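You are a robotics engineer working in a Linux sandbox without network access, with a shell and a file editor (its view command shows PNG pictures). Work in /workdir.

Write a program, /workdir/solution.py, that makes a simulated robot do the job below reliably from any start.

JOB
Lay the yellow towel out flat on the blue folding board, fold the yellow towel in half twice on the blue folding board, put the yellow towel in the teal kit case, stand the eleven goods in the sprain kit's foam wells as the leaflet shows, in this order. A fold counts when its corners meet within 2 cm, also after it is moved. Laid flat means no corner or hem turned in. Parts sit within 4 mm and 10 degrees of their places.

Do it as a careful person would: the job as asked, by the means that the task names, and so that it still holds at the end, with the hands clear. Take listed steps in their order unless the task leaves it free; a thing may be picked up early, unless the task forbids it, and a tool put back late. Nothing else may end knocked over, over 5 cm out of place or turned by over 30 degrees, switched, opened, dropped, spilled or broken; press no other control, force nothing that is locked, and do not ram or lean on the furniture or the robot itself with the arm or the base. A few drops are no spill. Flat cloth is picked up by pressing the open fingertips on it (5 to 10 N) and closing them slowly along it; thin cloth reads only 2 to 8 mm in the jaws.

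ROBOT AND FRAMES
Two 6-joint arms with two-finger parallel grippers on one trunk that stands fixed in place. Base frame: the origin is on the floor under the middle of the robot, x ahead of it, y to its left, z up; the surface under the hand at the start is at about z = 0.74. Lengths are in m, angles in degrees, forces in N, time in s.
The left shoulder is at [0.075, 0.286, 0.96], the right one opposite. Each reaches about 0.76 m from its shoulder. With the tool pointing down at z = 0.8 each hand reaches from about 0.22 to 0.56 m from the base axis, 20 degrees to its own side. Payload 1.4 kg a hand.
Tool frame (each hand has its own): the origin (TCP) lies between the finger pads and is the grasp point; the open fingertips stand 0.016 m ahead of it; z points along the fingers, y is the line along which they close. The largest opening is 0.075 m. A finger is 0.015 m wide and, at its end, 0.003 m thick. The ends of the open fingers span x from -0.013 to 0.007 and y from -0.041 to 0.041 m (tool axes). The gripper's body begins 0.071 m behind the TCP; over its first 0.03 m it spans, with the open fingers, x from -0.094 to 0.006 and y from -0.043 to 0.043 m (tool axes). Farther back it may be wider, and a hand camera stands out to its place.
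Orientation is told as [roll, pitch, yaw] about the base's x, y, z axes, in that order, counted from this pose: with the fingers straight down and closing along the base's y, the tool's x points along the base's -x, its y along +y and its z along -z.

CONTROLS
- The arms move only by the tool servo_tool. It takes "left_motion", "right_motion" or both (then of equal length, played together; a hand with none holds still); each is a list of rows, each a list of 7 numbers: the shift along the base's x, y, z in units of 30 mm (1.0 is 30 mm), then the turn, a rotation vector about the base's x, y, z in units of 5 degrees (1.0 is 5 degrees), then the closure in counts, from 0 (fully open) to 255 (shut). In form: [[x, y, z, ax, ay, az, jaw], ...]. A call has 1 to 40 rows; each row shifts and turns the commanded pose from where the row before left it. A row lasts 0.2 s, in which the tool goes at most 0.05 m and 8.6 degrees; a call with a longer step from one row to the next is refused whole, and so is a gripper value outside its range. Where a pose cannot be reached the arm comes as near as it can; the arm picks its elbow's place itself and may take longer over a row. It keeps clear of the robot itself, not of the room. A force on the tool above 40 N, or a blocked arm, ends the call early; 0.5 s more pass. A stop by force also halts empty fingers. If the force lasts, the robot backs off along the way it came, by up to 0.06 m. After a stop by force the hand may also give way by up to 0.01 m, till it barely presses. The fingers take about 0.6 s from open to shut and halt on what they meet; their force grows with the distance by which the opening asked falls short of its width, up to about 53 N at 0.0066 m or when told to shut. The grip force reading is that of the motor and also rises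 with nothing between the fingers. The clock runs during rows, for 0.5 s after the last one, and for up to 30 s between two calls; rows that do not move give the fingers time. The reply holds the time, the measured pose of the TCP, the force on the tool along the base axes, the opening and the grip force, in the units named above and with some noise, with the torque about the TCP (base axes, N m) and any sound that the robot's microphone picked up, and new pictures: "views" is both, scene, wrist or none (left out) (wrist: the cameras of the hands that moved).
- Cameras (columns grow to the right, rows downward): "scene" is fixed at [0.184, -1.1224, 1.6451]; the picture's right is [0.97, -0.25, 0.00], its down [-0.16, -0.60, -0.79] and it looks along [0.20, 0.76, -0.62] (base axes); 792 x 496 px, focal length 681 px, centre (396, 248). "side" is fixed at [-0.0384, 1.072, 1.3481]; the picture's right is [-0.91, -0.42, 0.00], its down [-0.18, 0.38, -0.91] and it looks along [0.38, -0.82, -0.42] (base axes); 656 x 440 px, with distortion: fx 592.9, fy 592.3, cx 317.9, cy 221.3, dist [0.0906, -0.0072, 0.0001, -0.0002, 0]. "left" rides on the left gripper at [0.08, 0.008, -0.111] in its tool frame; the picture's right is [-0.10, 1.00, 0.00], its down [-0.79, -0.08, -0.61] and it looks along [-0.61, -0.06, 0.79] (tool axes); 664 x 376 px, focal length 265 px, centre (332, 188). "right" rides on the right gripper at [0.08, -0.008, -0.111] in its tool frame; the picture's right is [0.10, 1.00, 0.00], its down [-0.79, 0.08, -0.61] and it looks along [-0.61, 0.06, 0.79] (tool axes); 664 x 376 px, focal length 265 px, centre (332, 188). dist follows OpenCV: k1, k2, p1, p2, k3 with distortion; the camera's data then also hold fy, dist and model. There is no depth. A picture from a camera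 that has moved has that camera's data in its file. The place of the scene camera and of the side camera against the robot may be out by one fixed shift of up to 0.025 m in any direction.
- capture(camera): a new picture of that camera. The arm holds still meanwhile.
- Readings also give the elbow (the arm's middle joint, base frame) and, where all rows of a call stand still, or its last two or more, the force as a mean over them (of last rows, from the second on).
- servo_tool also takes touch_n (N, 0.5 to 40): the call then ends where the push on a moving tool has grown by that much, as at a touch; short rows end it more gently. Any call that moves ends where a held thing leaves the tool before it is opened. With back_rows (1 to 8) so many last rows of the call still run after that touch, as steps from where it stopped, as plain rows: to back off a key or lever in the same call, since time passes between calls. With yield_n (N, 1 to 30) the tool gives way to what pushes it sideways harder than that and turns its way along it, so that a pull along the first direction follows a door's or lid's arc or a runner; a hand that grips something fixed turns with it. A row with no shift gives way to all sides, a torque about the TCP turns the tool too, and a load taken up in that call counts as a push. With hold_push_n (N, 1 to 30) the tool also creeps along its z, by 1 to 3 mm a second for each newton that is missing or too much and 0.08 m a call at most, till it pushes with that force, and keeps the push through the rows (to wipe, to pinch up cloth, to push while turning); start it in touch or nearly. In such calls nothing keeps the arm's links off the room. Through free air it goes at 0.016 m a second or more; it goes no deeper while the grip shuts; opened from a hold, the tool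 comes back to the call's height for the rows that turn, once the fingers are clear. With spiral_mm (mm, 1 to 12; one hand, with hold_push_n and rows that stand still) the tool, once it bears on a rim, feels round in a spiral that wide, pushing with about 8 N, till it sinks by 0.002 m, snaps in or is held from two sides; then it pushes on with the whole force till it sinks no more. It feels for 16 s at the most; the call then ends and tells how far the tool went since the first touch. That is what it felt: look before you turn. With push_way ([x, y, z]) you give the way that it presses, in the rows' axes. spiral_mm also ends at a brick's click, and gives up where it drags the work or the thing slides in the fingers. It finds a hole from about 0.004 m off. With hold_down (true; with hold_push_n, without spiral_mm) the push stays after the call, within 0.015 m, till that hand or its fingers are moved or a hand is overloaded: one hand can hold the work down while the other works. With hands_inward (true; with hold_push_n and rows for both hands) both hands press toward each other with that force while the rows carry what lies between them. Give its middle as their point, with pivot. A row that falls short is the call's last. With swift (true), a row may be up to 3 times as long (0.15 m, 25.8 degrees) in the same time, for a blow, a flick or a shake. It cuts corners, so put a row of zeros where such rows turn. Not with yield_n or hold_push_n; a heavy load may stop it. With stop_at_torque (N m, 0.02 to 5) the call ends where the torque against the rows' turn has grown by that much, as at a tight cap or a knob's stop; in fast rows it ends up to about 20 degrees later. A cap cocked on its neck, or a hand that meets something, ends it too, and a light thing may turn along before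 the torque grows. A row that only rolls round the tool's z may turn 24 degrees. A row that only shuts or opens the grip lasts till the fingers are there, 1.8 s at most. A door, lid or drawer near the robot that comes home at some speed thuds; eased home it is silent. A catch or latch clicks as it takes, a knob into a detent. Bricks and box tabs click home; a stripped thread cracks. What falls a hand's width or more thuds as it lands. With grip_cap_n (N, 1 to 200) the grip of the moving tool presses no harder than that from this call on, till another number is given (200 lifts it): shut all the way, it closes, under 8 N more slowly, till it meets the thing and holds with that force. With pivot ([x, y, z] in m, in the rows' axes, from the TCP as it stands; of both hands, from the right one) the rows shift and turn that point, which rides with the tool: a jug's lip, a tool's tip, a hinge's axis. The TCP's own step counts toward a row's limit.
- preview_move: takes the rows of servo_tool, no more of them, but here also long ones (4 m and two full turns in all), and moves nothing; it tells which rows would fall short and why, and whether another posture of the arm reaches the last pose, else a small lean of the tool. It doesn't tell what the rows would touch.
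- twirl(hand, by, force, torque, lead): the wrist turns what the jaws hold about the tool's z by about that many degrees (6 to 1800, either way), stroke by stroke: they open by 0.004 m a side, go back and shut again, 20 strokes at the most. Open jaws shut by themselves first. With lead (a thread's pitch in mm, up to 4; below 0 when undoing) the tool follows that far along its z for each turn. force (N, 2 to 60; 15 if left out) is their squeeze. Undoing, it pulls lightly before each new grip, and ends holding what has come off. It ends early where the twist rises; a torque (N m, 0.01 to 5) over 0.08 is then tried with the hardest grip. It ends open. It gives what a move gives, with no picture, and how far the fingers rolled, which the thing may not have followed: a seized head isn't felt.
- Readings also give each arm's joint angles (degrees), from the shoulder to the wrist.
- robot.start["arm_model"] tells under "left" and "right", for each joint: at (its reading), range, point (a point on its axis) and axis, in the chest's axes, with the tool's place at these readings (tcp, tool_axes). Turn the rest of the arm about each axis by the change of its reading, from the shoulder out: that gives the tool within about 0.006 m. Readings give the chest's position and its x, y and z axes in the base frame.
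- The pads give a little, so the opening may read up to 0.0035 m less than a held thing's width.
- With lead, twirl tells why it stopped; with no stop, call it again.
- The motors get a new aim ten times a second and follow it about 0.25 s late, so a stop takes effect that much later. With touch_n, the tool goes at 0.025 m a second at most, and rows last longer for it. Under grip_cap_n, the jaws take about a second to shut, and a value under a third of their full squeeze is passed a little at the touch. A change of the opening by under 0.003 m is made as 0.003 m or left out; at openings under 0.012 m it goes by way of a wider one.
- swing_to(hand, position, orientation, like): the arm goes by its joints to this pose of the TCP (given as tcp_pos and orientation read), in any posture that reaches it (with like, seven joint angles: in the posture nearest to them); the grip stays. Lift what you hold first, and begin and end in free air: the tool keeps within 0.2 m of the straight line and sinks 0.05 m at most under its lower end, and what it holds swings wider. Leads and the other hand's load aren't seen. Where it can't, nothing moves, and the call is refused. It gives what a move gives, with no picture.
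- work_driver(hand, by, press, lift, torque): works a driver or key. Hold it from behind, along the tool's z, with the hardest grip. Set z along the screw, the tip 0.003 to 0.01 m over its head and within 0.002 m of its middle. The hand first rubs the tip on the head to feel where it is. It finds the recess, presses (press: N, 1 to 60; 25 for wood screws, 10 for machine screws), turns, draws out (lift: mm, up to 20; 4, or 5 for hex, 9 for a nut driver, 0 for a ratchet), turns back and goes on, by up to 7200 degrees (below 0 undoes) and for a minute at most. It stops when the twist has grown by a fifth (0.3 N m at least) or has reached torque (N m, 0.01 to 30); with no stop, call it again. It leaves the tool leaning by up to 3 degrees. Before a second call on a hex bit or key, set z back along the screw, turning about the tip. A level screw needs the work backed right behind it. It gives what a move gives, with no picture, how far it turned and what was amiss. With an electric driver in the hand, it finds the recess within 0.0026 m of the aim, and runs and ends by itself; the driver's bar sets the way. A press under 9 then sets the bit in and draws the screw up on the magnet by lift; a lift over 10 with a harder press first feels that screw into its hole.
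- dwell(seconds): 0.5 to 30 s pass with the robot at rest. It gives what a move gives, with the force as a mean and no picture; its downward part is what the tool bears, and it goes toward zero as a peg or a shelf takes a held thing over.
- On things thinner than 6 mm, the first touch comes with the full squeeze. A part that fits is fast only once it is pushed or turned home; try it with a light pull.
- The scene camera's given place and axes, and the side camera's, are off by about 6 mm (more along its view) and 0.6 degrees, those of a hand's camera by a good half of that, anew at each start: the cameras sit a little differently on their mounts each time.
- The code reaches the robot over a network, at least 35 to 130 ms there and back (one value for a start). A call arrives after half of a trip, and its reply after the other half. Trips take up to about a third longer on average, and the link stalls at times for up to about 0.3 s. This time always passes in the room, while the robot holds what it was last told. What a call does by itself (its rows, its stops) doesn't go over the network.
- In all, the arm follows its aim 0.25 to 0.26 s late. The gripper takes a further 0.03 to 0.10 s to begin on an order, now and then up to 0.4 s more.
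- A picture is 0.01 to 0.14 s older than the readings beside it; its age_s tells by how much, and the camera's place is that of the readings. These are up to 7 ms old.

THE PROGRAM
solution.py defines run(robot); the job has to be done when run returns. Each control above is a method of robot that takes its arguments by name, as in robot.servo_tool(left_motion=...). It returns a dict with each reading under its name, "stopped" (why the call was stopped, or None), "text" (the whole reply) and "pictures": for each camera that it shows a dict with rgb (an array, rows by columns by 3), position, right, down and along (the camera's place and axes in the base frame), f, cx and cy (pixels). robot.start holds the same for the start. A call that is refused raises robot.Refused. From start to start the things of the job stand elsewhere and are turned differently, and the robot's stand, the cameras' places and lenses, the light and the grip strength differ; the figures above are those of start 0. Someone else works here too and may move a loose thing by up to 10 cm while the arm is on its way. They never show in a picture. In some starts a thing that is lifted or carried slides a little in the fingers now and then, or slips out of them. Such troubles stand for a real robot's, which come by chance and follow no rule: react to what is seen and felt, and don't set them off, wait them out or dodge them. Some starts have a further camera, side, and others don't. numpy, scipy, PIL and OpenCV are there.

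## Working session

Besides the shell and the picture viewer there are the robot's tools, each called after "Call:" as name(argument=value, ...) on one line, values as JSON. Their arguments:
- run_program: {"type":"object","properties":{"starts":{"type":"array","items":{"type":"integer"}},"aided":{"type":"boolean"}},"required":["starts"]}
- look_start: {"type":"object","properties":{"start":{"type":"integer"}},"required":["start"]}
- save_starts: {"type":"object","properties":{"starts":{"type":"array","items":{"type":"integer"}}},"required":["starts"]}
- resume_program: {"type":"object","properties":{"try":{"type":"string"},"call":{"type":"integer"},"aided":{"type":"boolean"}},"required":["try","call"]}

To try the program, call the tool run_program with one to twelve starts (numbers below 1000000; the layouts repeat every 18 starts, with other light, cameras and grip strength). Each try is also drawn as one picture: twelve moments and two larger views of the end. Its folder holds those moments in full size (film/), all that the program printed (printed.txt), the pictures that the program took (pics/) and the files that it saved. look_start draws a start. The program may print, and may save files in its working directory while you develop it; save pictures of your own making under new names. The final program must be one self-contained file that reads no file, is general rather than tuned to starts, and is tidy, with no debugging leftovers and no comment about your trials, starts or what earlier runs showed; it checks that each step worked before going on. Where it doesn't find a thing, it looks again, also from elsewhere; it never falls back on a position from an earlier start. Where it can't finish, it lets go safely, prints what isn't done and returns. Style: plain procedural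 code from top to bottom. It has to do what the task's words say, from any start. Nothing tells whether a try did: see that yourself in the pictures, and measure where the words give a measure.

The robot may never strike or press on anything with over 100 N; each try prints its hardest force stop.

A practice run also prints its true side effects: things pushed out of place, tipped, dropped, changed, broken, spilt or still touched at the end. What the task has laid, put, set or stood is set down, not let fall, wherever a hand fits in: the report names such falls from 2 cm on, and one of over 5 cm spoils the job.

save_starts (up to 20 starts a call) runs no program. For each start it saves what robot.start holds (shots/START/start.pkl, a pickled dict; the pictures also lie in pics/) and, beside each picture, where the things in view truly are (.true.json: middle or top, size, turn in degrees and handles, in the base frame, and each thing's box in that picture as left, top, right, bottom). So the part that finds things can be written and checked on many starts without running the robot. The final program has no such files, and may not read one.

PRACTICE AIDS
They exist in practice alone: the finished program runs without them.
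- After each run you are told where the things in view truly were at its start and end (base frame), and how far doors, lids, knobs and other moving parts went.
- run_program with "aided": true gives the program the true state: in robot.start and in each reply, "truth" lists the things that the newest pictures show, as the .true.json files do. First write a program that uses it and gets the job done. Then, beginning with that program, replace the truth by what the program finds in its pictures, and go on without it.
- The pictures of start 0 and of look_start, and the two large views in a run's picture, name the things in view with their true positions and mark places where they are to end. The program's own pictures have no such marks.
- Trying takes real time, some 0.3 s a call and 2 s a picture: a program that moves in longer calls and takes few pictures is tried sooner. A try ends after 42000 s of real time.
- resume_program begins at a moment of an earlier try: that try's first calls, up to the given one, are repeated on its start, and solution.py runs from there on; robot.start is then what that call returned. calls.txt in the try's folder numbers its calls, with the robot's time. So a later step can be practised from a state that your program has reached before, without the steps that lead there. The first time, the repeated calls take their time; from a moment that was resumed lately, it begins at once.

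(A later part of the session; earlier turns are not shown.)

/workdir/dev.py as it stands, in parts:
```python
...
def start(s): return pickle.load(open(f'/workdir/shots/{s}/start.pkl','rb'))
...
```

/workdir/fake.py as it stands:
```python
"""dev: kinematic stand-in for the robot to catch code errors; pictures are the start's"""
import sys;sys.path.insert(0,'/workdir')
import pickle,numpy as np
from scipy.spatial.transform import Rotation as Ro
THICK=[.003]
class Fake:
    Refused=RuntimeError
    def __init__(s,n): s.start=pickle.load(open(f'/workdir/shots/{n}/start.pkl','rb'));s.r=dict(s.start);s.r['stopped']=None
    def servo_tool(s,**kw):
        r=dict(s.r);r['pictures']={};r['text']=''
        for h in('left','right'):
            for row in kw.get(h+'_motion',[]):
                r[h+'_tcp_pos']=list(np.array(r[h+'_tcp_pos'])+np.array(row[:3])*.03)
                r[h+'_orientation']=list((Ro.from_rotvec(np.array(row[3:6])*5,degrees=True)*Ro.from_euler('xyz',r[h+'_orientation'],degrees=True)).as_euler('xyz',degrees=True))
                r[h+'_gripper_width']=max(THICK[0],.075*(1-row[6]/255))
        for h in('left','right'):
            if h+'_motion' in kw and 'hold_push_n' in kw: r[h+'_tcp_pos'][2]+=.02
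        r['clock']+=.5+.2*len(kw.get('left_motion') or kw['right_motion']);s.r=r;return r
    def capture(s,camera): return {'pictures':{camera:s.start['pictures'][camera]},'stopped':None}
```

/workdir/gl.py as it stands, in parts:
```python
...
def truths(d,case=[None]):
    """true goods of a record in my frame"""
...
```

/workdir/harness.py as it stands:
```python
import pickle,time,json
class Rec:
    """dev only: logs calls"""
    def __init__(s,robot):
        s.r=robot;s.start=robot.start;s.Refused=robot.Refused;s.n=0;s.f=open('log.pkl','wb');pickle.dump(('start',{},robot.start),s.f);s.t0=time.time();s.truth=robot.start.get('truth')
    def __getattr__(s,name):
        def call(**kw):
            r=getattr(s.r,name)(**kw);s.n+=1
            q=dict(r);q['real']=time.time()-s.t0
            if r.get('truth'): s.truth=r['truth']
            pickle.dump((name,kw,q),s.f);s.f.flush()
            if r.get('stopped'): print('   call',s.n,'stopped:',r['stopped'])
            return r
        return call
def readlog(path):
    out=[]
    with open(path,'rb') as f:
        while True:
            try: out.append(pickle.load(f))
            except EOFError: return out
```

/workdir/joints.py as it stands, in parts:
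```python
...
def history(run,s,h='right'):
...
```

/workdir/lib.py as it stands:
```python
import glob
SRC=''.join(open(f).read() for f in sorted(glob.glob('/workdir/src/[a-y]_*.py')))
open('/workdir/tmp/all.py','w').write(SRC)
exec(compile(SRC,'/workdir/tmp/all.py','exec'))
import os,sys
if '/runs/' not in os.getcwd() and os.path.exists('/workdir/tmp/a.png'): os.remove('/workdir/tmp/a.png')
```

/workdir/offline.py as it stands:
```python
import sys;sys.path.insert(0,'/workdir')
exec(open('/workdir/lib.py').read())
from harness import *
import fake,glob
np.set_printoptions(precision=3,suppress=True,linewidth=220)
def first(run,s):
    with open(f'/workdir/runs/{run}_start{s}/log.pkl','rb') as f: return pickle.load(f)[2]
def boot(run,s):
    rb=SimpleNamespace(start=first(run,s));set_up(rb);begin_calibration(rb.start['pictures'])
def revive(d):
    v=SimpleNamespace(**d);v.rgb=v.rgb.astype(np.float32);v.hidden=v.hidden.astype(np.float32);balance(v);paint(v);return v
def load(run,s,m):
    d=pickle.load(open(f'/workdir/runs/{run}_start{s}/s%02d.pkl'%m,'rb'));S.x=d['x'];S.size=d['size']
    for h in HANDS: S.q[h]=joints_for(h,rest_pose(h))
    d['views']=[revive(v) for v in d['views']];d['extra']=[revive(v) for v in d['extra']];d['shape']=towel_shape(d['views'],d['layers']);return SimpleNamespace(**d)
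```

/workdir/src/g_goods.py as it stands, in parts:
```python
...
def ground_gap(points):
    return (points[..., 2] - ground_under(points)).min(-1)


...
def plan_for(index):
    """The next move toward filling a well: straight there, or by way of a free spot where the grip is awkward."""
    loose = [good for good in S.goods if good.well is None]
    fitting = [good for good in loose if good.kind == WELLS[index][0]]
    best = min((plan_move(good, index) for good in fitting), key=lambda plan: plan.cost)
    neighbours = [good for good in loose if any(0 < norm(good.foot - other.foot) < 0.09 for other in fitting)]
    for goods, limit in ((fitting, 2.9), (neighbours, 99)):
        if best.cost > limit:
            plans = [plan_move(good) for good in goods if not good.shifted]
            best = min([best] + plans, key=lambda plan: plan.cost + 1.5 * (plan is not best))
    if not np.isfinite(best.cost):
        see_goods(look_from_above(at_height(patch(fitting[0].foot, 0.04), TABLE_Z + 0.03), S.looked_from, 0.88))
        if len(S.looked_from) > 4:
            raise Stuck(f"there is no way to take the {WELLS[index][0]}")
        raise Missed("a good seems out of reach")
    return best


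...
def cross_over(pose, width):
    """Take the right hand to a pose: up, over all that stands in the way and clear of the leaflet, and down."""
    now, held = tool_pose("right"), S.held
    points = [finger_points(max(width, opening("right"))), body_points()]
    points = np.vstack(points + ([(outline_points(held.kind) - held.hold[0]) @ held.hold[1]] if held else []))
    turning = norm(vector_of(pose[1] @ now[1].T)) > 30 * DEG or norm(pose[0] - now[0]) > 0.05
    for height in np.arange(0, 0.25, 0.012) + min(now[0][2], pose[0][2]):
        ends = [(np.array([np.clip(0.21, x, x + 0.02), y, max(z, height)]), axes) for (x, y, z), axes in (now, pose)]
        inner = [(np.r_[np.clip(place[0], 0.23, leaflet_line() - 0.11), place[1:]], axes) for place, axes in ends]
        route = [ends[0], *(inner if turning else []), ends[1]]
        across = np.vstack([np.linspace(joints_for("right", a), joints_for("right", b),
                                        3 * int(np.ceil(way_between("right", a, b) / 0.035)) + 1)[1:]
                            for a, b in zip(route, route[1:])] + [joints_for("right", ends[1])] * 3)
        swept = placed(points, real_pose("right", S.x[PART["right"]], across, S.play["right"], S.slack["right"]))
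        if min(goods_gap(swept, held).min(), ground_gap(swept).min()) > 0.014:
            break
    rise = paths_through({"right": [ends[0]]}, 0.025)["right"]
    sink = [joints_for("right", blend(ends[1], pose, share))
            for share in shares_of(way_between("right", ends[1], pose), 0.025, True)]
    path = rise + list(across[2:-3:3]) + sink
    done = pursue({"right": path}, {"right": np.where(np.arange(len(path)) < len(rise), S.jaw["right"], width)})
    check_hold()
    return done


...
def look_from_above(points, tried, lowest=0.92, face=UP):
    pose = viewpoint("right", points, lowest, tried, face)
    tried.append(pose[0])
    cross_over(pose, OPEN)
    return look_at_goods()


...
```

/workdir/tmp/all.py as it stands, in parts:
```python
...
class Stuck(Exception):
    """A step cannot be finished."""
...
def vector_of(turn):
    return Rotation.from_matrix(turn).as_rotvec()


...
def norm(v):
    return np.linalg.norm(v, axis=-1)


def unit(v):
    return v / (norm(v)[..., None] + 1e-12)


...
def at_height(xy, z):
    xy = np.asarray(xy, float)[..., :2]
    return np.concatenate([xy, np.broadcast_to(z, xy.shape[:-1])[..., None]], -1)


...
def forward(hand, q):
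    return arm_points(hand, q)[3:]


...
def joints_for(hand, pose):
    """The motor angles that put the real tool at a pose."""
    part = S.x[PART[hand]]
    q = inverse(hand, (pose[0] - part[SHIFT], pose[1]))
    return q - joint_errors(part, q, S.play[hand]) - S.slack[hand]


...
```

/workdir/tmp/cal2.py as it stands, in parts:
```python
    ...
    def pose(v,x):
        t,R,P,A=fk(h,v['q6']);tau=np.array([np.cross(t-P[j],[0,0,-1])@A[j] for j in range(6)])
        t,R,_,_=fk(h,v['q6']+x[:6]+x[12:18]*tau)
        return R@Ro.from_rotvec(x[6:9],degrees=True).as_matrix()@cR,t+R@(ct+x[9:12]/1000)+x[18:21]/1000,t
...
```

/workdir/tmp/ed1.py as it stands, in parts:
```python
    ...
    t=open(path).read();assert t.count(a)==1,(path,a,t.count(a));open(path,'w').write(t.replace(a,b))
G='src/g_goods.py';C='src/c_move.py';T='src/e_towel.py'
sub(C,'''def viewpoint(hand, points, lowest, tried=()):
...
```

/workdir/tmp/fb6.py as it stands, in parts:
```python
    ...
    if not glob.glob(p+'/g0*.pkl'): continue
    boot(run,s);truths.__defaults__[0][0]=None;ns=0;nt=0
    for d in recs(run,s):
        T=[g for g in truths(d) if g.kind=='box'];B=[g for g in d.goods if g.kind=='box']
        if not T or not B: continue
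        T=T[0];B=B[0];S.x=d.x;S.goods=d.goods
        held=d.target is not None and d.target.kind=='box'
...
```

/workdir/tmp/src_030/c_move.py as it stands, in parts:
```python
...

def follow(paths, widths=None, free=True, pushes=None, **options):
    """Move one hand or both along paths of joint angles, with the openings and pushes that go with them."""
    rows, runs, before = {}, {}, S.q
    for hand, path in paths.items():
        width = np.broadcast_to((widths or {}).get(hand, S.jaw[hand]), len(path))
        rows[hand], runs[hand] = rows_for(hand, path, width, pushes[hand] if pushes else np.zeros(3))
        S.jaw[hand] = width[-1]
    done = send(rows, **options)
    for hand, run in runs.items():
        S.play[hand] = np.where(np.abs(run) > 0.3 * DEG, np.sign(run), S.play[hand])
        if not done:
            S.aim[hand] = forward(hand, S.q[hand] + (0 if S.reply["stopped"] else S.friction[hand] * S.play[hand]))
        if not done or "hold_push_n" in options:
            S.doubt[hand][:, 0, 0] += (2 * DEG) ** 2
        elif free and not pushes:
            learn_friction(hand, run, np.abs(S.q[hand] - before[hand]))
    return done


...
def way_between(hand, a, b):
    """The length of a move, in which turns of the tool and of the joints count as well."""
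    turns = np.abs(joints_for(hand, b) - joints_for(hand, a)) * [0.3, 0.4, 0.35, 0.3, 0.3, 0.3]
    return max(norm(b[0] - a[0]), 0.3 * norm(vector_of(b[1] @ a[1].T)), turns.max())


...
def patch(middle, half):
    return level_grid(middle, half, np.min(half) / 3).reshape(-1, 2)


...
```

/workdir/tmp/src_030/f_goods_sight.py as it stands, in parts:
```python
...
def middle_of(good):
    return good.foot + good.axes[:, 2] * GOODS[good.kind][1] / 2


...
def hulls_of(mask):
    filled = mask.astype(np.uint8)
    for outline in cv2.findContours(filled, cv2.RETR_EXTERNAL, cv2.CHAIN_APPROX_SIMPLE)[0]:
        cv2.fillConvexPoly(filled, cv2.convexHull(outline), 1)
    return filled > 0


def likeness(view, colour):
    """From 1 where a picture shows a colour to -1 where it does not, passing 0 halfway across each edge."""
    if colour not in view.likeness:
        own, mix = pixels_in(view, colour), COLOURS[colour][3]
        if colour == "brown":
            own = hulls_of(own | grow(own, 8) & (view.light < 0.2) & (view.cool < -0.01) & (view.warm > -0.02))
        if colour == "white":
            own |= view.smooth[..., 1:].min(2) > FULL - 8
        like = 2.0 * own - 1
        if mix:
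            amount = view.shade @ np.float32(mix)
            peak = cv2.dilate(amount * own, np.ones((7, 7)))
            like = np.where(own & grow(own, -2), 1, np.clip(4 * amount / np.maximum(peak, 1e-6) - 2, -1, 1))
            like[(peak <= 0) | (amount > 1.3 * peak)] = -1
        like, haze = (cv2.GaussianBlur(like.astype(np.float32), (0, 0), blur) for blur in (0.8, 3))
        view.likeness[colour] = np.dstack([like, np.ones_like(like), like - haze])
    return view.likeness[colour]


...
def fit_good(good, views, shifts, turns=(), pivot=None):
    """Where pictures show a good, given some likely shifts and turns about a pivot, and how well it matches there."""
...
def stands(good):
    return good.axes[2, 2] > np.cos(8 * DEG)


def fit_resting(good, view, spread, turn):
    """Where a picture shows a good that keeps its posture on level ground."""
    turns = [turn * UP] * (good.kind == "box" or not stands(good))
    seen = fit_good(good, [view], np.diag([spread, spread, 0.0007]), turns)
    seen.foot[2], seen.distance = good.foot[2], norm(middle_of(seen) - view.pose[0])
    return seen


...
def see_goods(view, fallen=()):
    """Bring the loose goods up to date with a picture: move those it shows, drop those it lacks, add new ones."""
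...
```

```bash
cd /workdir && ls runs/028_start65 | head -20; ls runs/028_start65 | wc -l; ls runs/*/log.pkl | cut -d/ -f2 | cut -d_ -f1 | uniq -c; df -h /workdir | tail -1; head -30 tmp/ex4.py
```

```text
calls.txt
dev.txt
film.png
g001.pkl
g002.pkl
g003.pkl
g004.pkl
g005.pkl
g006.pkl
g007.pkl
g008.pkl
g009.pkl
g010.pkl
g011.pkl
g012.pkl
g013.pkl
g014.pkl
g015.pkl
g016.pkl
g017.pkl
108
      1 002
      4 003
      4 004
     12 005
      1 006
      1 007
      1 008
      1 009
     12 010
      1 011
      1 012
      1 013
      1 014
      1 015
      1 016
      1 017
      1 018
      1 019
      1 020
      1 021
      3 022
      1 023
     11 025
      8 033
/dev/vda        252G   14G   68G  17% /
"""usage: ex4.py SRCDIR GAIN COUNT run:start ... : detection from scratch on recorded pictures"""
import sys,glob,pickle;sys.path.insert(0,'/workdir')
src,gain,count=sys.argv[1],float(sys.argv[2]),int(sys.argv[3])
exec(''.join(open(f).read() for f in sorted(glob.glob(src+'/[a-y]_*.py'))))
import re
code=open('/workdir/gl.py').read();exec(code[code.index('def recs'):])
def first(run,s):
    with open(f'/workdir/runs/{run}_start{s}/log.pkl','rb') as f: return pickle.load(f)[2]
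def boost(rgb,g): return np.clip(rgb.astype(np.float32)*g,0,255)
def remake(d,g):
    v=SimpleNamespace(**d);v.rgb=boost(v.rgb,g);v.hidden=v.hidden.astype(np.float32)
    if 'balance' in globals(): balance(v)
    else:
        t=table_colour(v);w=S.white[v.camera];v.shade=(cv2.GaussianBlur(v.rgb,(0,0),.7)+2)/(w*(np.clip(t[1]/w[1],.7,1.4) if t is not None else 1)).astype(np.float32)
    paint(v);return v
def boot(run,s,g):
    st=first(run,s)
    for p in st['pictures'].values(): p['rgb']=boost(p['rgb'],g)
    set_up(SimpleNamespace(start=st));return begin_calibration(st['pictures'])
if __name__=='__main__':
  for a in sys.argv[4:]:
    run,s=a.split(':');views=boot(run,s,gain);T={k:[0,0,[],[]] for k in GOODS};false=[];n=0
    for d in recs(run,s,'look_from_above take'):
        if not d.view['located'] or d.target is not None: continue
        n+=1
        if n>count: break
        v=remake(d.view,gain);S.x=d.x;S.q['right']=joints_for('right',d.tool);S.goods=[];tr=truths(d);S.goods=[t for t in tr if outside_box(to_frame(S.x[CASE],t.foot),CASE_HALF)<0]
        for t in S.goods: t.well=0
        S.goods=tr;clear=[t for t in tr if not hasattr(t,'well') and t.tilt<5 and norm(t.centre-v.pose[0])<.45 and agreement(t,v)[0]>.85]
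        S.goods=[t for t in tr if hasattr(t,'well')];see_goods(v);new=[g for g in S.goods if g.well is None]
```

```bash
cd /workdir && cat >> offline.py <<'EOF'
def first(run,s):
    import os
    f=f'/workdir/runs/{run}_start{s}/log.pkl'
    if not os.path.exists(f): return pickle.load(open(f'/workdir/shots/{s%18}/start.pkl','rb'))
    with open(f,'rb') as f: return pickle.load(f)[2]
EOF
python3 - <<'EOF'
import re
t=open('/workdir/tmp/fb6.py').read()
t=t.replace("boot(run,s);truths","boot(run,s);S.tints={};S.light={};truths").replace("        T=[g for g in truths(d)","        if d.n<4: S.x=d.x;revive(d.view)\n        T=[g for g in truths(d)")
open('/workdir/tmp/fb6.py','w').write(t)
EOF
(timeout 570 python3 tmp/fb6.py 026,029 a > tmp/fb6a.txt 2>&1 &) ; timeout 570 python3 tmp/fb6.py 028,033 b; sleep 5; cat tmp/fb6a.txt; ls -la tmp/fb6_*
```

```text
-rw-r--r-- 1 agent agent 26345 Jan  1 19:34 tmp/fb6_b.pkl
```

```bash
cd /workdir && sleep 20; cat tmp/fb6a.txt; ls tmp/fb6_*; cat > tmp/fb7.py <<'EOF'
import pickle,numpy as np,glob
np.set_printoptions(precision=2,suppress=True,linewidth=200)
R=sum([pickle.load(open(f,'rb')) for f in glob.glob('/workdir/tmp/fb6_*.pkl')],[])
for what in('hand','table'):
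    A=np.array([r['res'] for r in R if r['what']==what],float);print(what,len(A))
    for k in(0,1): print('  fill',k,'median',np.median(A[:,k],0),'rms',np.sqrt((A[:,k]**2).mean(0)),'p90',np.percentile(np.abs(A[:,k]),90,0))
print([(r['run'],r['s'],r['n'],r['tilt'],np.array(r['res']).round(2).tolist()) for r in R if r['what']=='table' and (r['tilt']>10 or r['res'][0][4] or r['res'][1][4])])
W=[r for r in R if r['what']=='well' and r['res'][0][1]>.25]
good=[r for r in W if r['tilt']<4 and r['z']<.7735];bad=[r for r in W if not any(r is g for g in good)]
A=np.array([r['res'] for r in good],float);print('seated',len(A),'pass',A[:,:,0].mean(0),'ratio pct',np.percentile(A[:,:,2],[50,90,97,100],0).T,'match',np.percentile(A[:,:,3],[3,50],0).T)
for r in bad: print(r['run'],r['s'],r['n'],r['tag'],r['tilt'],r['z'],np.array(r['res'],float).round(2).tolist())
EOF
python3 tmp/fb7.py
```

```text
tmp/fb6_b.pkl
hand 63
  fill 0 median [ 0.03  0.09 -0.45  0.9 ] rms [112.4  105.46  11.35   0.88] p90 [305.18 291.62  14.73   0.95]
  fill 1 median [-0.02  0.02 -0.37  0.9 ] rms [112.39 105.46  11.3    0.9 ] p90 [305.18 291.62  14.73   0.95]
table 31
  fill 0 median [ 0.26 -0.25 -0.04  0.78  0.    0.  ] rms [175.16 107.25  29.69   0.85   0.     0.84] p90 [329.44 289.22  68.42   0.95   0.     2.  ]
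  fill 1 median [ 0.19 -0.25 -0.07  0.8   0.    0.  ] rms [175.16 107.26  29.69   0.87   0.18   0.84] p90 [329.44 289.22  68.42   0.95   0.     2.  ]
[('028', 69, 27, 0, [[-3.5, -2.58, 1.03, 0.82, 0.0, 0.0], [-3.72, -2.93, 0.14, 0.81, 1.0, 0.0]]), ('033', 481, 48, 90, [[374.38, -62.19, -9.12, -0.95, 0.0, 2.0], [374.38, -62.19, -9.12, -0.95, 0.0, 2.0]])]
seated 6 pass [1. 1.] ratio pct [[1.01 1.05 1.06 1.06]
 [1.   1.02 1.04 1.05]] match [[0.64 0.73]
 [0.72 0.87]]
028 74 50 take 59 0.775 [[0.0, 0.78, 1.75, 0.42], [0.0, 0.78, 1.49, 0.64]]
```

```bash
cd /workdir && pkill -f fb6.py; python3 - <<'EOF'
t=open('/workdir/tmp/fb6.py').read()
t=t.replace("T=T[0];B=B[0];","B=B[0];T=min(T,key=lambda g:norm(g.centre-B.foot))\n        if norm(T.centre-B.foot)>.07: continue\n        ")
open('/workdir/tmp/fb6.py','w').write(t)
EOF
rm tmp/fb6_*.pkl; (timeout 570 python3 tmp/fb6.py 026,029 a > tmp/fb6a.txt 2>&1 &) ; timeout 570 python3 tmp/fb6.py 028,033 b; while pgrep -f fb6.py >/dev/null; do sleep 3; done; cat tmp/fb6a.txt; python3 tmp/fb7.py
```

```text
hand 187
  fill 0 median [-0.31  0.07 -0.39  0.9 ] rms [1.6  0.78 1.72 0.88] p90 [2.02 0.98 1.56 0.91]
  fill 1 median [-0.39 -0.02 -0.32  0.91] rms [1.38 0.76 1.42 0.89] p90 [2.05 0.93 1.59 0.91]
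table 70
  fill 0 median [-0.43 -0.13 -0.29  0.88  0.    0.  ] rms [1.75 1.54 2.46 0.83 0.12 0.27] p90 [3.51 2.59 2.56 0.9  0.   0.  ]
  fill 1 median [-0.44 -0.12 -0.24  0.88  0.    0.  ] rms [1.79 1.51 1.82 0.86 0.17 0.27] p90 [3.61 2.54 2.65 0.9  0.   0.  ]
[('028', 69, 27, 0, [[-3.5, -2.58, 1.03, 0.82, 0.0, 0.0], [-3.72, -2.93, 0.14, 0.81, 1.0, 0.0]]), ('026', 19, 3, 0, [[-0.34, -0.13, -2.47, 0.76, 1.0, 0.0], [-0.24, 0.57, -0.3, 0.76, 1.0, 0.0]]), ('029', 81, 50, 41, [[-0.57, -0.25, -2.43, 0.82, 0.0, 0.0], [-0.48, -0.12, -2.72, 0.88, 0.0, 0.0]]), ('029', 83, 47, 49, [[-0.6, 0.13, 9.12, 0.66, 0.0, 1.0], [-0.57, 0.13, 8.99, 0.9, 0.0, 1.0]]), ('029', 85, 52, 56, [[0.81, -0.33, 2.24, 0.89, 0.0, 2.0], [0.69, -0.35, 2.26, 0.89, 0.0, 2.0]]), ('029', 87, 50, 24, [[0.42, -0.26, -3.35, 0.9, 0.0, 0.0], [0.42, -0.28, -3.38, 0.9, 0.0, 0.0]])]
seated 24 pass [0.96 1.  ] ratio pct [[1.   1.05 1.09 1.15]
 [1.   1.   1.02 1.05]] match [[0.61 0.75]
 [0.74 0.87]]
028 74 50 take 59 0.775 [[0.0, 0.78, 1.75, 0.42], [0.0, 0.78, 1.49, 0.64]]
029 77 44 look_from_above 90 0.769 [[0.0, 0.39, 2.5, 0.48], [0.0, 0.39, 1.84, 0.85]]
029 77 45 look_from_above 90 0.769 [[0.0, 0.4, 2.78, 0.43], [0.0, 0.4, 1.87, 0.79]]
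029 77 46 look_from_above 90 0.769 [[0.0, 0.35, 2.39, 0.46], [0.0, 0.35, 1.81, 0.79]]
029 81 47 look_from_above 41 0.778 [[0.0, 0.41, 1.01, 0.77], [0.0, 0.41, 1.02, 0.89]]
029 81 48 look_from_above 41 0.778 [[0.0, 0.4, 1.01, 0.8], [0.0, 0.4, 1.01, 0.91]]
029 81 49 look_from_above 41 0.778 [[0.0, 0.35, 1.0, 0.8], [0.0, 0.35, 1.02, 0.89]]
029 83 44 look_from_above 49 0.773 [[0.0, 0.37, 1.0, 0.65], [0.0, 0.37, 1.0, 0.89]]
029 83 45 look_from_above 49 0.773 [[0.0, 0.41, 1.0, 0.64], [0.0, 0.41, 1.0, 0.86]]
029 83 46 look_from_above 49 0.773 [[0.0, 0.39, 0.99, 0.64], [0.0, 0.39, 0.99, 0.87]]
029 85 49 look_from_above 56 0.776 [[0.0, 0.38, 1.46, 0.71], [0.0, 0.38, 1.14, 0.88]]
029 85 50 look_from_above 56 0.776 [[0.0, 0.43, 1.42, 0.72], [0.0, 0.43, 1.38, 0.79]]
029 85 51 look_from_above 56 0.776 [[0.0, 0.43, 1.5, 0.68], [0.0, 0.43, 1.29, 0.87]]
029 87 47 look_from_above 24 0.777 [[0.0, 0.34, 1.01, 0.8], [0.0, 0.34, 1.01, 0.9]]
029 87 48 look_from_above 24 0.777 [[0.0, 0.38, 1.01, 0.79], [0.0, 0.38, 1.01, 0.89]]
029 87 49 look_from_above 24 0.777 [[0.0, 0.45, 1.01, 0.79], [0.0, 0.45, 1.02, 0.89]]
```

```bash
cd /workdir && cat joints.py; uniq runs/033_start103/dev.txt | sed -n 8,22p | cut -c1-260;  uniq runs/033_start409/dev.txt | sed -n 8,24p | cut -c1-260
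```

```text
# python3 joints.py RUN start from to : measured joints and (command - measured) of the right arm
exec(open('/workdir/offline.py').read())
def history(run,s,h='right'):
    L=readlog(f'runs/{run}_start{s}/log.pkl');set_up(SimpleNamespace(start=L[0][2]));aim=read_pose(L[0][2],h);out=[]
    for i,(n,kw,r) in enumerate(L):
        if n!='servo_tool' or h+'_motion' not in kw: continue
        path=[]
        for row in kw[h+'_motion']: aim=(aim[0]+np.array(row[:3])*.03,turn_of(np.array(row[3:6])*5*DEG)@aim[1]);path.append(inverse(h,aim))
        q=inverse(h,read_pose(r,h));out.append((i,q,np.array(path),r,kw))
        if r['stopped']: aim=read_pose(r,h)
    return out
if __name__=='__main__':
    np.set_printoptions(precision=1)
    for a in sys.argv[2:]:
        s,lo,hi=map(int,a.split(':'));print('start',s)
        for i,q,path,r,kw in history(sys.argv[1],s):
            if lo<=i<=hi: print(i,len(path),q/DEG,(path[-1]-q)/DEG,'F',np.round(r['right_force']).astype(int),'w%.0f'%(r['right_gripper_width']*1000),[k[:5] for k in kw if 'motion' not in k] or '')
HOVER c5.1 {#106 40 (right hand): the arm was blocked; the commanded pos} 
   a0 #108 off [-9,0,-23] tilt 62/65 cam [619,-363,774] box [777,-397,738] m0.64 F [-10.3, 0.0, 3.0] play [1, 1, 1, -1, -1, 1] vial [('[640,-323,766]', 0)] 
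   up0 #111 off [10,-1,32] tilt 68/65 cam [643,-363,850] box [772,-395,740] m0.00 F [5.9, -1.6, -1.1] play [1, -1, -1, 1, -1, 1] vial [('[640,-323,766]', 0)] 
   dn0 #114 off [-7,1,-30] tilt 62/65 cam [622,-361,767] box [779,-397,738] m0.66 F [-11.0, 1.0, 2.6] play [1, 1, 1, -1, -1, 1] vial [('[640,-323,766]', 0)] vial [('[620,-321,748]', 90)] 
HOVER c5.0 
   a1 #120 off [6,-3,20] tilt 68/65 cam [638,-362,806] box [767,-395,729] m0.73 F [-4.4, 0.2, 1.7] play [1, 1, -1, 1, -1, 1] vial [('[620,-321,748]', 90)] vial [('[620,-321,748]', 90)] 
HOVER c5.0 
   a2 #126 off [0,-4,7] tilt 66/65 cam [630,-369,796] box [771,-396,737] m0.62 F [1.5, -1.1, 1.9] play [1, 1, -1, -1, -1, 1] vial [('[620,-321,748]', 90)] 
   up2 #129 off [-3,-2,-5] tilt 65/65 cam [627,-368,815] box [772,-396,738] m0.78 F [7.2, -1.1, -3.1] play [1, -1, -1, 1, -1, -1] vial [('[620,-321,748]', 90)] 
   dn2 #132 off [-1,-1,4] tilt 65/65 cam [629,-367,794] box [774,-397,737] m0.65 F [-2.9, -0.8, 2.1] play [1, 1, -1, -1, -1, -1] vial [('[620,-321,748]', 90)] vial [('[620,-321,748]', 90)] 
6box* t-65 c5.0 g38 #136 MISSED(there is no room for the fingers) 
6box* t-67 c8.7 g39 #138 MISSED(the fingers did not close on the good) NEW41 box [764,-403] [-5,-2,0]0/0 m0.68 GONE41 vial [638,-325] [22,-2,18]0/90 NEW42 vial [638,-327] [-5,-1,0]90/90 m0.67 
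6box* t-62 c4.5 g43 #154 {#155 34 (right hand): the arm was blocked; the commanded pos} NEW43 box [842,-437] ? m0.52 GONE43 box [764,-403] [-5,-2,0]0/0 MISSED(a good is not where it was) NEW44 box [767,-399] [-2,1,0]0/0 m0.70 MISSED(a good seems out of reach) 
6box* t-65 c5.1 g45 #159 see [2,0,0]0/0 w39 |00 [1,1,-3]1/2 GONE48 vial [638,-327] [-5,-1,0]90/90 NEW49 vial [637,-328] [-6,-2,0]90/90 m0.71 
6box t-22 c0.8 g50 #177 see [1,0,0]0/0 w21 |11 [1,0,-1]11/12 |11 [0,1,0]1/2 in =>  ok +1 [1,0,0]0/0 t400 r8 
CLEAR c0.5 see [-3,2,0]0/0 w15 |10 [-2,-2,-1]0/1 
HOVER c5.2 
   a0 #116 off [2,-3,2] tilt 65/65 cam [635,-355,792] box [776,-394,737] m0.65 F [1.4, -0.1, 1.8] play [1, 1, -1, -1, -1, 1] vial [] 
   up0 #119 off [2,-2,-6] tilt 65/65 cam [636,-355,814] box [776,-394,739] m0.77 F [6.0, -1.1, -2.1] play [1, -1, 1, 1, -1, 1] vial [] 
   dn0 #122 off [5,-2,22] tilt 67/65 cam [640,-355,808] box [774,-393,738] m0.83 F [-2.5, 1.1, 1.7] play [1, 1, 1, -1, -1, 1] vial [] vial [] 
HOVER c5.2 
   a1 #128 off [-2,-2,2] tilt 65/65 cam [632,-351,793] box [775,-393,737] m0.66 F [-2.1, -0.4, 1.7] play [1, 1, -1, -1, -1, 1] vial [] vial [] 
HOVER c5.2 
   a2 #134 off [-4,-3,10] tilt 66/65 cam [630,-359,799] box [772,-393,737] m0.62 F [-3.5, 0.7, 2.3] play [1, 1, -1, -1, -1, 1] vial [] 
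   up2 #137 off [-15,1,-37] tilt 61/65 cam [617,-356,793] box [776,-393,737] m0.66 F [-8.2, 0.9, 1.5] play [1, 1, -1, 1, -1, -1] vial [] 
   dn2 #140 off [-8,0,-10] tilt 63/65 cam [624,-357,784] box [777,-393,737] m0.66 F [-7.2, -0.1, 2.5] play [1, 1, -1, -1, -1, -1] vial [] vial [] 
6box* t-65 c5.2 g41 #144 MISSED(there is no room for the fingers) 
6box* t-67 c7.0 g43 #148 see [1,1,0]0/0 w39 |00 [-2,-3,-1]1/3 
DONE
```

```bash
cd /workdir && cat > tmp/fb8.py <<'EOF'
__name__='x';exec(open('/workdir/joints.py').read())
np.set_printoptions(precision=1)
for a in sys.argv[1:]:
    s,lo,hi=map(int,a.split(':'));print('start',s)
    for i,q,path,r,kw in history('033',s):
        if lo<=i<=hi: print(i,len(path),'t%.1f'%r['clock'],'cmd',path[-1]/DEG,'c-m',(path[-1]-q)/DEG,'read',np.array(r['right_joint angles'])[[1,3,4]],'minbend %.1f'%((path[:,2]-STRAIGHT).min()/DEG),'F',np.round(r['right_force']).astype(int),'J3 last',path[-5:,2]/DEG,(r['stopped'] or '')[:40])
print(STRAIGHT/DEG)
EOF
python3 tmp/fb8.py 103:105:140 409:113:141
```

```text
start 103
106 40 t202.8 cmd [ -5.9  76.8 -62.6  15.7  -8.4   5. ] c-m [ 0.5  1.8 -0.7  1.3 -1.2  0.8] read [75.  28.  14.5] minbend 13.7 F [ 5 -1  1] J3 last [-38.4 -44.2 -50.1 -56.1 -62.6] stopped in row 40 (right hand): the arm 
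107 6 t204.6 cmd [ -5.6  82.4 -55.8   3.1  -7.5   4.3] c-m [ 0.3  1.6 -1.6 -1.5 -0.3  0. ] read [80.9 35.6  4.8] minbend 11.1 F [-10   0   3] J3 last [-58.7 -56.5 -55.9 -55.8 -55.8] 
110 8 t207.5 cmd [ -5.4  81.  -73.3  15.9  -9.    4.9] c-m [ 0.3  0.6 -4.5  2.3 -0.7  0.6] read [80.4 21.1 13.7] minbend 2.9 F [ 6 -2 -1] J3 last [-64.3 -66.1 -68.9 -71.7 -73.3] 
113 12 t211.1 cmd [ -5.8  84.8 -59.4   4.3  -6.8   4.7] c-m [-0.1  2.2 -3.  -0.6  1.1  0.4] read [82.8 33.3  5.1] minbend 3.8 F [-11   1   3] J3 last [-61.5 -60.7 -60.  -59.5 -59.4] 
116 38 t220.0 cmd [-10.2  42.3 -45.1  72.5 -21.5  38.5] c-m [-0.3  2.1 -4.   2.9 -1.5  0.7] read [40.1 49.  69.5] minbend 13.3 F [-7  1 -4] J3 last [-29.7 -34.6 -39.8 -45.1 -45.1] 
119 35 t228.4 cmd [ -5.4  80.7 -56.3   4.6  -8.6   5.3] c-m [ 0.3  2.  -0.5  1.8 -1.   0.7] read [78.7 34.2  2.8] minbend 19.9 F [-4  0  2] J3 last [-39.8 -45.3 -50.8 -56.3 -56.3] 
122 37 t237.1 cmd [-11.   40.7 -40.3  70.9 -20.5  38.2] c-m [-0.4  1.5 -3.6  2.5 -1.7  0.8] read [39.2 53.3 68.3] minbend 20.0 F [-7  2 -4] J3 last [-27.1 -31.5 -35.9 -40.3 -40.3] 
125 37 t245.9 cmd [ -6.4  80.5 -54.2   1.6  -7.9   5.2] c-m [ 0.2  1.2  1.2 -2.  -0.8  0.6] read [79.2 34.8  3.5] minbend 20.2 F [ 2 -1  2] J3 last [-50.9 -56.  -54.6 -54.3 -54.2] 
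128 5 t248.2 cmd [ -6.1  74.4 -56.8   9.   -8.3   3.2] c-m [ 0.3 -2.1 -2.   2.5 -1.  -0.9] read [76.5 35.3  6.5] minbend 19.5 F [ 7 -1 -3] J3 last [-53.8 -54.8 -55.8 -56.5 -56.8] 
131 6 t250.6 cmd [ -6.   81.8 -57.1   3.3  -8.5   3.1] c-m [ 0.2  2.2 -1.2 -1.2 -0.6 -0.9] read [79.4 34.4  4.3] minbend 19.1 F [-3 -1  2] J3 last [-55.2 -55.7 -56.3 -56.9 -57.1] 
134 36 t259.1 cmd [-11.3  40.4 -39.3  69.9 -20.2  37.9] c-m [-0.4 -0.5 -1.3  1.4 -1.6  0.5] read [40.9 52.1 68.4] minbend 19.8 F [-5  2 -3] J3 last [-27.  -31.1 -35.2 -39.3 -39.3] 
137 37 t268.0 cmd [ -6.1  78.2 -49.4  -0.5  -7.9   5.3] c-m [ 0.1  1.6  0.4 -1.4 -0.6  0.6] read [76.5 40.4  0.8] minbend 24.4 F [-1  0  2] J3 last [-47.4 -51.8 -49.9 -49.5 -49.4] 
139 10 t272.9 cmd [ -4.6  80.6 -47.6  -2.7 -14.6   7.5] c-m [-0.   1.3 -1.2 -1.9 -0.8  0.4] read [79.3 43.5 -0.8] minbend 28.5 F [-8  0  4] J3 last [-47.7 -46.3 -46.5 -47.2 -47.6] 
start 409
113 6 t217.4 cmd [-20.2  26.1  17.4  53.1  38.6 -96.8] c-m [ 0.1 -1.9 -1.1  1.5 -0.1 -0.1] read [ 28.  108.4  51.7] minbend 93.6 F [-1  1 -4] J3 last [19.  18.5 18.  17.5 17.4] 
115 40 t226.8 cmd [ -4.9  82.  -55.9   3.6 -11.8   6.2] c-m [ 0.4  0.8  3.  -2.7 -0.8  0.6] read [81.1 31.5  6.1] minbend 16.1 F [1 0 2] J3 last [-60.2 -56.5 -55.9 -55.8 -55.9] 
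118 6 t229.3 cmd [ -4.7  76.2 -59.6  10.7 -12.    6.3] c-m [ 0.5 -2.7 -0.4  1.7 -0.9  0.6] read [78.9 30.9  9. ] minbend 15.2 F [ 6 -1 -2] J3 last [-61.  -60.4 -59.9 -59.7 -59.6] 
121 5 t231.6 cmd [ -4.7  80.  -54.6   1.9 -12.    6.3] c-m [ 0.5  2.2 -0.2 -1.2 -0.9  0.6] read [77.7 35.6  3. ] minbend 16.2 F [-2  1  2] J3 last [-60.  -57.2 -56.  -55.  -54.6] 
124 36 t240.3 cmd [-10.   40.  -42.8  72.2 -21.6  38.5] c-m [-0.3  1.6 -1.5  1.6 -0.8  0.7] read [38.3 48.8 70.6] minbend 21.3 F [-9  1 -5] J3 last [-28.  -32.8 -37.7 -42.8 -42.8] 
127 38 t249.3 cmd [ -4.5  79.9 -52.5   1.8 -11.8   6.4] c-m [ 0.4  1.6  0.3 -1.3 -0.7  0.8] read [78.4 36.9  3.2] minbend 20.8 F [-2  0  2] J3 last [-55.5 -54.6 -52.7 -52.5 -52.5] 
130 36 t257.9 cmd [-10.7  38.1 -35.8  68.4 -20.   38.3] c-m [-0.4 -0.2 -1.3  1.6 -1.   1. ] read [38.4 55.5 66.8] minbend 23.8 F [-3  1 -3] J3 last [-24.  -28.  -31.9 -35.8 -35.8] 
133 36 t266.4 cmd [ -5.5  77.6 -48.4  -0.  -10.8   6.6] c-m [ 0.3  1.7  0.9 -1.1 -0.6  0.6] read [75.9 40.8  0.9] minbend 25.6 F [-4  1  2] J3 last [-46.2 -50.6 -49.2 -48.4 -48.4] 
136 6 t268.9 cmd [ -5.2  77.9 -51.6   7.8 -11.4   4.7] c-m [ 0.4  1.3 -1.3  1.6 -1.  -0.8] read [76.7 39.7  6.1] minbend 24.7 F [-8  1  2] J3 last [-48.2 -49.3 -50.5 -51.3 -51.6] 
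139 6 t271.5 cmd [ -5.1  80.7 -53.1   2.8 -11.6   4.7] c-m [ 0.4  1.8 -0.4 -1.8 -0.7 -0.7] read [78.8 37.3  4.5] minbend 23.1 F [-7  0  2] J3 last [-50.3 -51.1 -52.  -52.8 -53.1] 
-76.23921488820876
```

```bash
cd /workdir && cat > tmp/fb9.py <<'EOF'
__name__='x';exec(open('/workdir/joints.py').read())
np.set_printoptions(precision=1)
for s in (103,409,427,445,463,481,499,517):
    H=history('033',s)
    for k,(i,q,path,r,kw) in enumerate(H):
        if r['stopped'] and 'blocked' in r['stopped']:
            n=int(r['stopped'].split('row ')[1].split()[0]);rows=np.array(kw['right_motion'])
            print(s,i,len(path),r['stopped'],'| c-m',(path[n-1]-q)/DEG,'dxyz',(forward('right',path[n-1])[0]-forward('right',q)[0])*1000,'F',r['right_force'])
            print('    bend',(path[n-6:,2]-STRAIGHT)/DEG,'J2',path[n-6:,1]/DEG,'step',norm(rows[n-6:,:3])*30,norm(rows[n-6:,3:6])*5)
    print(s,'far approaches',[(i,round((path[:,2].min()-STRAIGHT)/DEG)) for i,q,path,r,kw in H if len(path)>25 and path[-1,2]-STRAIGHT<35*DEG and not r['stopped']])
EOF
python3 tmp/fb9.py
```

```text
103 106 40 stopped in row 40 (right hand): the arm was blocked; the commanded pose is now the measured one | c-m [ 0.5  1.8 -0.7  1.3 -1.2  0.8] dxyz [ -4.2   4.  -21. ] F [5.1, -0.8, 0.6]
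    bend [43.5 37.8 32.  26.1 20.1 13.7] J2 [60.9 63.9 67.  70.2 73.4 76.8] step [10.5  9.4  8.3  7.3  6.2  5.2] [0. 0. 0. 0. 0. 0.]
103 155 34 stopped in row 34 (right hand): the arm was blocked; the commanded pose is now the measured one | c-m [ 0.2 -0.8  2.  -0.9 -1.   0.7] dxyz [-1.8  0.7 -2.1] F [4.3, -0.3, 0.2]
    bend [41.  34.9 28.6 22.  14.6 14.6] J2 [69.9 72.9 76.  79.2 82.9 82.9] step [10.4  9.3  8.1  7.   5.9  0. ] [0. 0. 0. 0. 0. 0.]
103 far approaches [(116, 13), (119, 20), (125, 20), (137, 24), (141, 20), (158, 23), (160, 26)]
409 far approaches [(115, 16), (124, 21), (127, 21), (133, 26), (145, 25)]
427 145 36 stopped in row 36 (right hand): the arm was blocked; the commanded pose is now the measured one | c-m [ 0.3  2.8 -1.7  3.3 -0.9  0.5] dxyz [-10.8   2.7 -32.9] F [4.5, -0.8, -1.1]
    bend [38.9 33.1 27.2 21.3 15.  15. ] J2 [72.3 75.  77.8 80.7 83.8 83.8] step [9.5 8.4 7.2 6.1 5.  0. ] [0. 0. 0. 0. 0. 0.]
427 far approaches [(106, 11), (116, 22), (119, 23), (125, 26), (134, 21), (137, 24), (141, 21), (159, 35), (163, 35)]
445 far approaches [(123, 11), (132, 16), (135, 19), (141, 20), (150, 19), (153, 21)]
463 140 32 stopped in row 32 (right hand): the arm was blocked; the commanded pose is now the measured one | c-m [ 0.5  0.8  2.4  1.  -1.2  1.1] dxyz [-12.8   5.2 -31.1] F [6.1, -1.1, -0.3]
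    bend [42.  36.2 30.2 24.  17.4 17.4] J2 [70.  72.9 75.8 78.8 82.  82. ] step [10.1  9.1  8.   6.9  5.9  0. ] [0. 0. 0. 0. 0. 0.]
463 far approaches [(105, 12), (115, 23), (118, 25), (124, 24), (136, 25), (143, 25), (145, 23)]
481 far approaches [(116, 17), (128, 22), (134, 23), (146, 25), (150, 22), (173, 0), (264, 26)]
499 118 33 stopped in row 33 (right hand): the arm was blocked; the commanded pose is now the measured one | c-m [ 0.5  0.6  3.2  0.6 -1.4  0.8] dxyz [-14.1   5.2 -32.9] F [4.5, -0.2, -0.4]
    bend [41.2 35.9 30.6 25.4 20.3 20.3] J2 [70.4 73.  75.6 78.1 80.6 80.6] step [9.2 8.2 7.1 6.1 5.  0. ] [0. 0. 0. 0. 0. 0.]
499 far approaches [(114, 21)]
517 far approaches [(121, 15), (130, 20), (133, 20), (139, 22), (151, 25), (155, 23), (161, 17), (163, 24)]
```

```bash
cd /workdir && cat > tmp/ed2.py <<'EOF'
def sub(path,a,b):
    t=open(path).read();assert t.count(a)==1,(path,a,t.count(a));open(path,'w').write(t.replace(a,b))
G='src/g_goods.py';C='src/c_move.py';F='src/f_goods_sight.py'
sub(F,'''        if colour == "white":
''','''        if colour == "red":
            own = hulls_of(own)
        if colour == "white":
''')
sub(F,'''    """Where a picture shows a good that keeps its posture on level ground."""
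    turns = [turn * UP] * (good.kind == "box" or not stands(good))
    seen = fit_good(good, [view], np.diag([spread, spread, 0.0007]), turns)
''','''    """Where a picture shows a good that keeps its posture on level ground; a level view may be off in height."""
    turns = [turn * UP] * (good.kind == "box" or not stands(good))
    level = unit(view.pose[0] - middle_of(good))[2] < 0.35
    seen = fit_good(good, [view], np.diag([spread, spread, 0.006 if level else 0.0007]), turns)
''')
sub(C,'''def follow(paths''','''def stretched(q):
    """Whether an elbow is so straight that the hand keeps its height poorly."""
    return q[2] - STRAIGHT < 35 * DEG


def follow(paths''')
sub(G,'''    turning = norm(vector_of(pose[1] @ now[1].T)) > 30 * DEG or norm(pose[0] - now[0]) > 0.05
''','''    turning = norm(vector_of(pose[1] @ now[1].T)) > 30 * DEG or norm(pose[0] - now[0]) > 0.05
    far = turning and any(stretched(joints_for("right", each)) for each in (now, pose))
    stride, clearance = (0.022, 0.045) if far else (0.035, 0.014)
''')
sub(G,'''way_between("right", a, b) / 0.035)) + 1)[1:]''','''way_between("right", a, b) / stride)) + 1)[1:]''')
sub(G,'''ground_gap(swept).min()) > 0.014:''','''ground_gap(swept).min()) > clearance:''')
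sub(G,'''        see_goods(look_from_above(at_height(patch(fitting[0].foot, 0.04), TABLE_Z + 0.03), S.looked_from, 0.88))
        if len(S.looked_from) > 4:
            raise Stuck(f"there is no way to take the {WELLS[index][0]}")
''','''        if len(S.looked_from) > 9:
            raise Stuck(f"there is no way to take the {WELLS[index][0]}")
        fitting[0].distance = np.inf
        see_goods(look_from_above(at_height(patch(fitting[0].foot, 0.04), TABLE_Z + 0.03), S.looked_from, 0.88))
''')
EOF
python3 tmp/ed2.py && grep -n "0.05" src/g_goods.py | sed -n 1,8p; cat dev_stub.py; cat devlib.py; cat tmp/dryg.py
```

```text
35:    return np.vstack([palm, back, camera, S.mount["right"][0] - np.outer([0.03, 0.05], [1, 0, 0])])
41:    return np.min([np.full(points.shape[:-2], 0.05)] + [distance_to(good, points).min(-1) for good in near], 0)
190:    turning = norm(vector_of(pose[1] @ now[1].T)) > 30 * DEG or norm(pose[0] - now[0]) > 0.05
261:        spots = spots[~seen & (norm(spots - middle) > 0.05)]
import sys,os;sys.path.insert(0,'/workdir')
for f in ('lib','devlib','towdev','gooddev'): exec(open('/workdir/%s.py'%f).read())
job=run
def run(robot):
    try: job(Rec(robot));P('\nDONE')
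    except Exception: P(traceback.format_exc()[-500:])
import sys,os,pickle,traceback
from harness import *
np.set_printoptions(precision=3,suppress=True,linewidth=220)
F=open('dev.txt','w') if '/runs/' in os.getcwd() else sys.stdout
def P(*a): print(*a,file=F,flush=True)
def start_no(): return int(os.getcwd().split('start')[-1].split('_')[0])
def true_towel():
    T=[t for t in (S.robot.truth or []) if 'towel' in t['name']]
    return T[0] if T else None
def map_image(shape,marks=(),T=None,title=''):
    g=level_grid(from_frame(S.x[CASE],BAY_MIDDLE) if 'bay' in title else S.x[BOARD],.23,.0015)[::-1,::-1];im=np.zeros(g.shape[:2]+(3,),np.float32)
    for v in shape.views[::-1]:
        uv=project(v,at_height(g,BOARD_Z+.002));m=in_sight(v,uv);im[m]=sample(v.rgb,uv)[m]
    im=np.ascontiguousarray(im.astype(np.uint8));px=lambda p:tuple(np.round((g[0,0]-np.asarray(p)[:2])[::-1]/.0015).astype(int).tolist())
    for p,c in zip(shape.outline[::2],shape.clear[::2]): cv2.circle(im,px(p),0,(0,255,0) if c else (255,0,255))
    for p in marks: cv2.drawMarker(im,px(p),(255,255,255),0,9)
    if T:
        for k,p in enumerate(T['own_corners']): cv2.circle(im,px(p),4,(255,0,0));cv2.putText(im,'%d:%d'%(k,p[2]*1000-746),tuple(np.array(px(p))+5),0,.35,(255,255,255))
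    cv2.putText(im,title,(3,12),0,.42,(255,80,80));return im
NOTE=[0]
def note(tag,shape=None,marks=()):
    T=true_towel();NOTE[0]+=1
    P(tag,'call',S.robot.n,'t',S.reply['clock'],'real %d'%(time.time()-S.robot.t0),'open',[opening(h) for h in HANDS],'spread %.2f views %s clear %.2f'%(shape.spread,[int(v.located) for v in shape.views],shape.clear.mean()) if shape else '',T and (T['lies_open'],T['own_corners']))
    if shape is not None: cv2.imwrite('m%02d.png'%NOTE[0],map_image(shape,marks,T,'%d %s %s'%(start_no(),tag,T and T['lies_open']))[...,::-1])
def snapshot(path=None):
    d={k:v for k,v in S.__dict__.items() if k!='robot'};d['_truth']=S.robot.truth;d['_n']=S.robot.n
    d['reply']={k:v for k,v in d['reply'].items() if k not in('pictures','arm_model')}
    pickle.dump(d,open(path or 'snap%03d.pkl'%S.robot.n,'wb'));P('snapshot',S.robot.n)
def restore(robot,path):
    S.__dict__.clear();d=pickle.load(open('/workdir/runs/'+path,'rb'));S.robot=robot;robot.truth=d.pop('_truth');robot.n=d.pop('_n');S.__dict__.update(d)
def run_no(): return int(os.path.basename(os.getcwd()).split('_')[0])
def shot(cam,tag):
    p=S.robot.capture(camera=cam)['pictures'][cam];NOTE[0]+=1;im=np.ascontiguousarray(p['rgb'][...,::-1])
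    if cam in HANDS: im=im[68:,178:486]
    cv2.putText(im,'%d %s %s'%(run_no(),cam,tag),(3,12),0,.42,(80,80,255));cv2.imwrite('m%02d.png'%NOTE[0],im)
def corners_true(): return np.array(true_towel()['own_corners'])
def report(tag,hands):
    S.robot.capture(camera='scene')
    P('  ',tag,[(h,np.sort((norm(corners_true()-tip_of(h))*1000).round())[:2],opening(h)) for h in hands])
def gaps(tag,shape):
    C=corners_true();D=norm(C[:,None]-C)*1000
    r=cv2.minAreaRect(shape.outline.astype(np.float32))
    P('GAPS',tag,np.sort(D[np.triu_indices(4,1)]).round(),'xy',np.sort(norm((C[:,None]-C)[...,:2])[np.triu_indices(4,1)]*1000).round()[[1,5]],((C-[0,0,.746])*1000).round().astype(int).tolist(),'rect',np.round(r[1],4),'sides',sides_of(four_corners(shape)))
def resume(robot,snap,n=None):
    restore(robot,snap);take_readings(robot.start)
    if n: robot.n=n
    for h in HANDS:
        S.aim[h]=forward(h,S.q[h]);S.doubt[h][:,0,0]+=(2*DEG)**2;S.jaw[h]=OPEN if opening(h)>.07 else opening(h) if opening(h)>.012 else 0
def wide(cam,tag):
    p=S.robot.capture(camera=cam)['pictures'][cam];NOTE[0]+=1;im=np.ascontiguousarray(p['rgb'][...,::-1])
    im=im[100:300,232:432] if cam in HANDS else im
    im=cv2.resize(im,(308,308),interpolation=cv2.INTER_CUBIC)
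    cv2.putText(im,'%d %s %s'%(run_no(),cam,tag),(3,12),0,.42,(80,80,255));cv2.imwrite('m%02d.png'%NOTE[0],im)
def watch(cam,point,half,tag):
    v=make_view(cam,S.robot.capture(camera=cam)['pictures'][cam]);NOTE[0]+=1
    uv=project(v,np.asarray(point,float));r=max(half*v.f/norm(point-v.pose[0]),12)
    im=cv2.resize(cv2.getRectSubPix(v.rgb,(int(2*r),int(2*r)),tuple(uv.tolist())),(308,308),interpolation=cv2.INTER_CUBIC).clip(0,255).astype(np.uint8)[...,::-1].copy()
    cv2.putText(im,'%d %s %s'%(run_no(),cam,tag),(3,12),0,.42,(80,80,255));cv2.imwrite('m%02d.png'%NOTE[0],im)
def full(cam,tag):
    p=S.robot.capture(camera=cam)['pictures'][cam];NOTE[0]+=1;im=cv2.resize(np.ascontiguousarray(p['rgb'][:300,150:514,::-1]),(308,308),interpolation=cv2.INTER_AREA)
    cv2.putText(im,'%d %s %s'%(run_no(),cam,tag),(3,12),0,.42,(80,80,255));cv2.imwrite('m%02d.png'%NOTE[0],im)
import sys,os,numpy as np,cv2,time;sys.path.insert(0,'/workdir')
import fake,dev
from types import SimpleNamespace
for s in map(int,sys.argv[1:]):
    os.makedirs(f'/workdir/tmp/runs/000_start{s}',exist_ok=True);os.chdir(f'/workdir/tmp/runs/000_start{s}')
    M={'__name__':'m'};exec(compile(open('/workdir/solution.py').read(),'solution.py','exec'),M);S=M['S'];M['give_under']=lambda h,p:np.zeros(3)
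    f=fake.Fake(s);T=f.start['truth']=dev.truth(s);rng=np.random.default_rng(s)
    M['locate']=lambda v:setattr(v,'located',1) or setattr(v,'case_seen',rng.random()<.9)
    G=[SimpleNamespace(kind=k,foot=np.array(t['centre'])-M['GOODS'][k][1]/2*M['UP'],axes=M['rot_z']((t['yaw']+90)*M['DEG']),well=None,shifted=False,match=.8,distance=.2) for t in T for k in [t['name'].split()[-1]] if k in M['GOODS']]
    real=M['see_goods']
    def see(view,fallen=()):
        keep=[SimpleNamespace(**vars(g)) for g in S.goods];old=S.goods;S.goods=keep
        if rng.random()<.1: real(view,fallen)
        S.goods=old+[g for g in G if not any(g is h for h in old) and rng.random()<.7]
    M['see_goods']=see
    fg=M['fit_good']
    def fit(good,views,*a):
        if rng.random()<.1: fg(good,views,*a)
        return SimpleNamespace(kind=good.kind,foot=good.foot+rng.normal(size=3)*.001,axes=good.axes,shown=.9,explained=100+rng.normal()*3,match=.8 if rng.random()<.8 else .1)
    M['fit_good']=fit
    tk=M['take']
    def take(p): fake.THICK[0]=float(M['width_of'](p.good.kind,p.take));tk(p)
    M['take']=take
    M['rows_for'].__globals__['JOINT_FRICTION'][:]=1e-6
    M['pack_towel']=lambda:0;t0=time.time();M['run'](f);print(open('dev.txt').read()[-2500:],time.time()-t0)
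```

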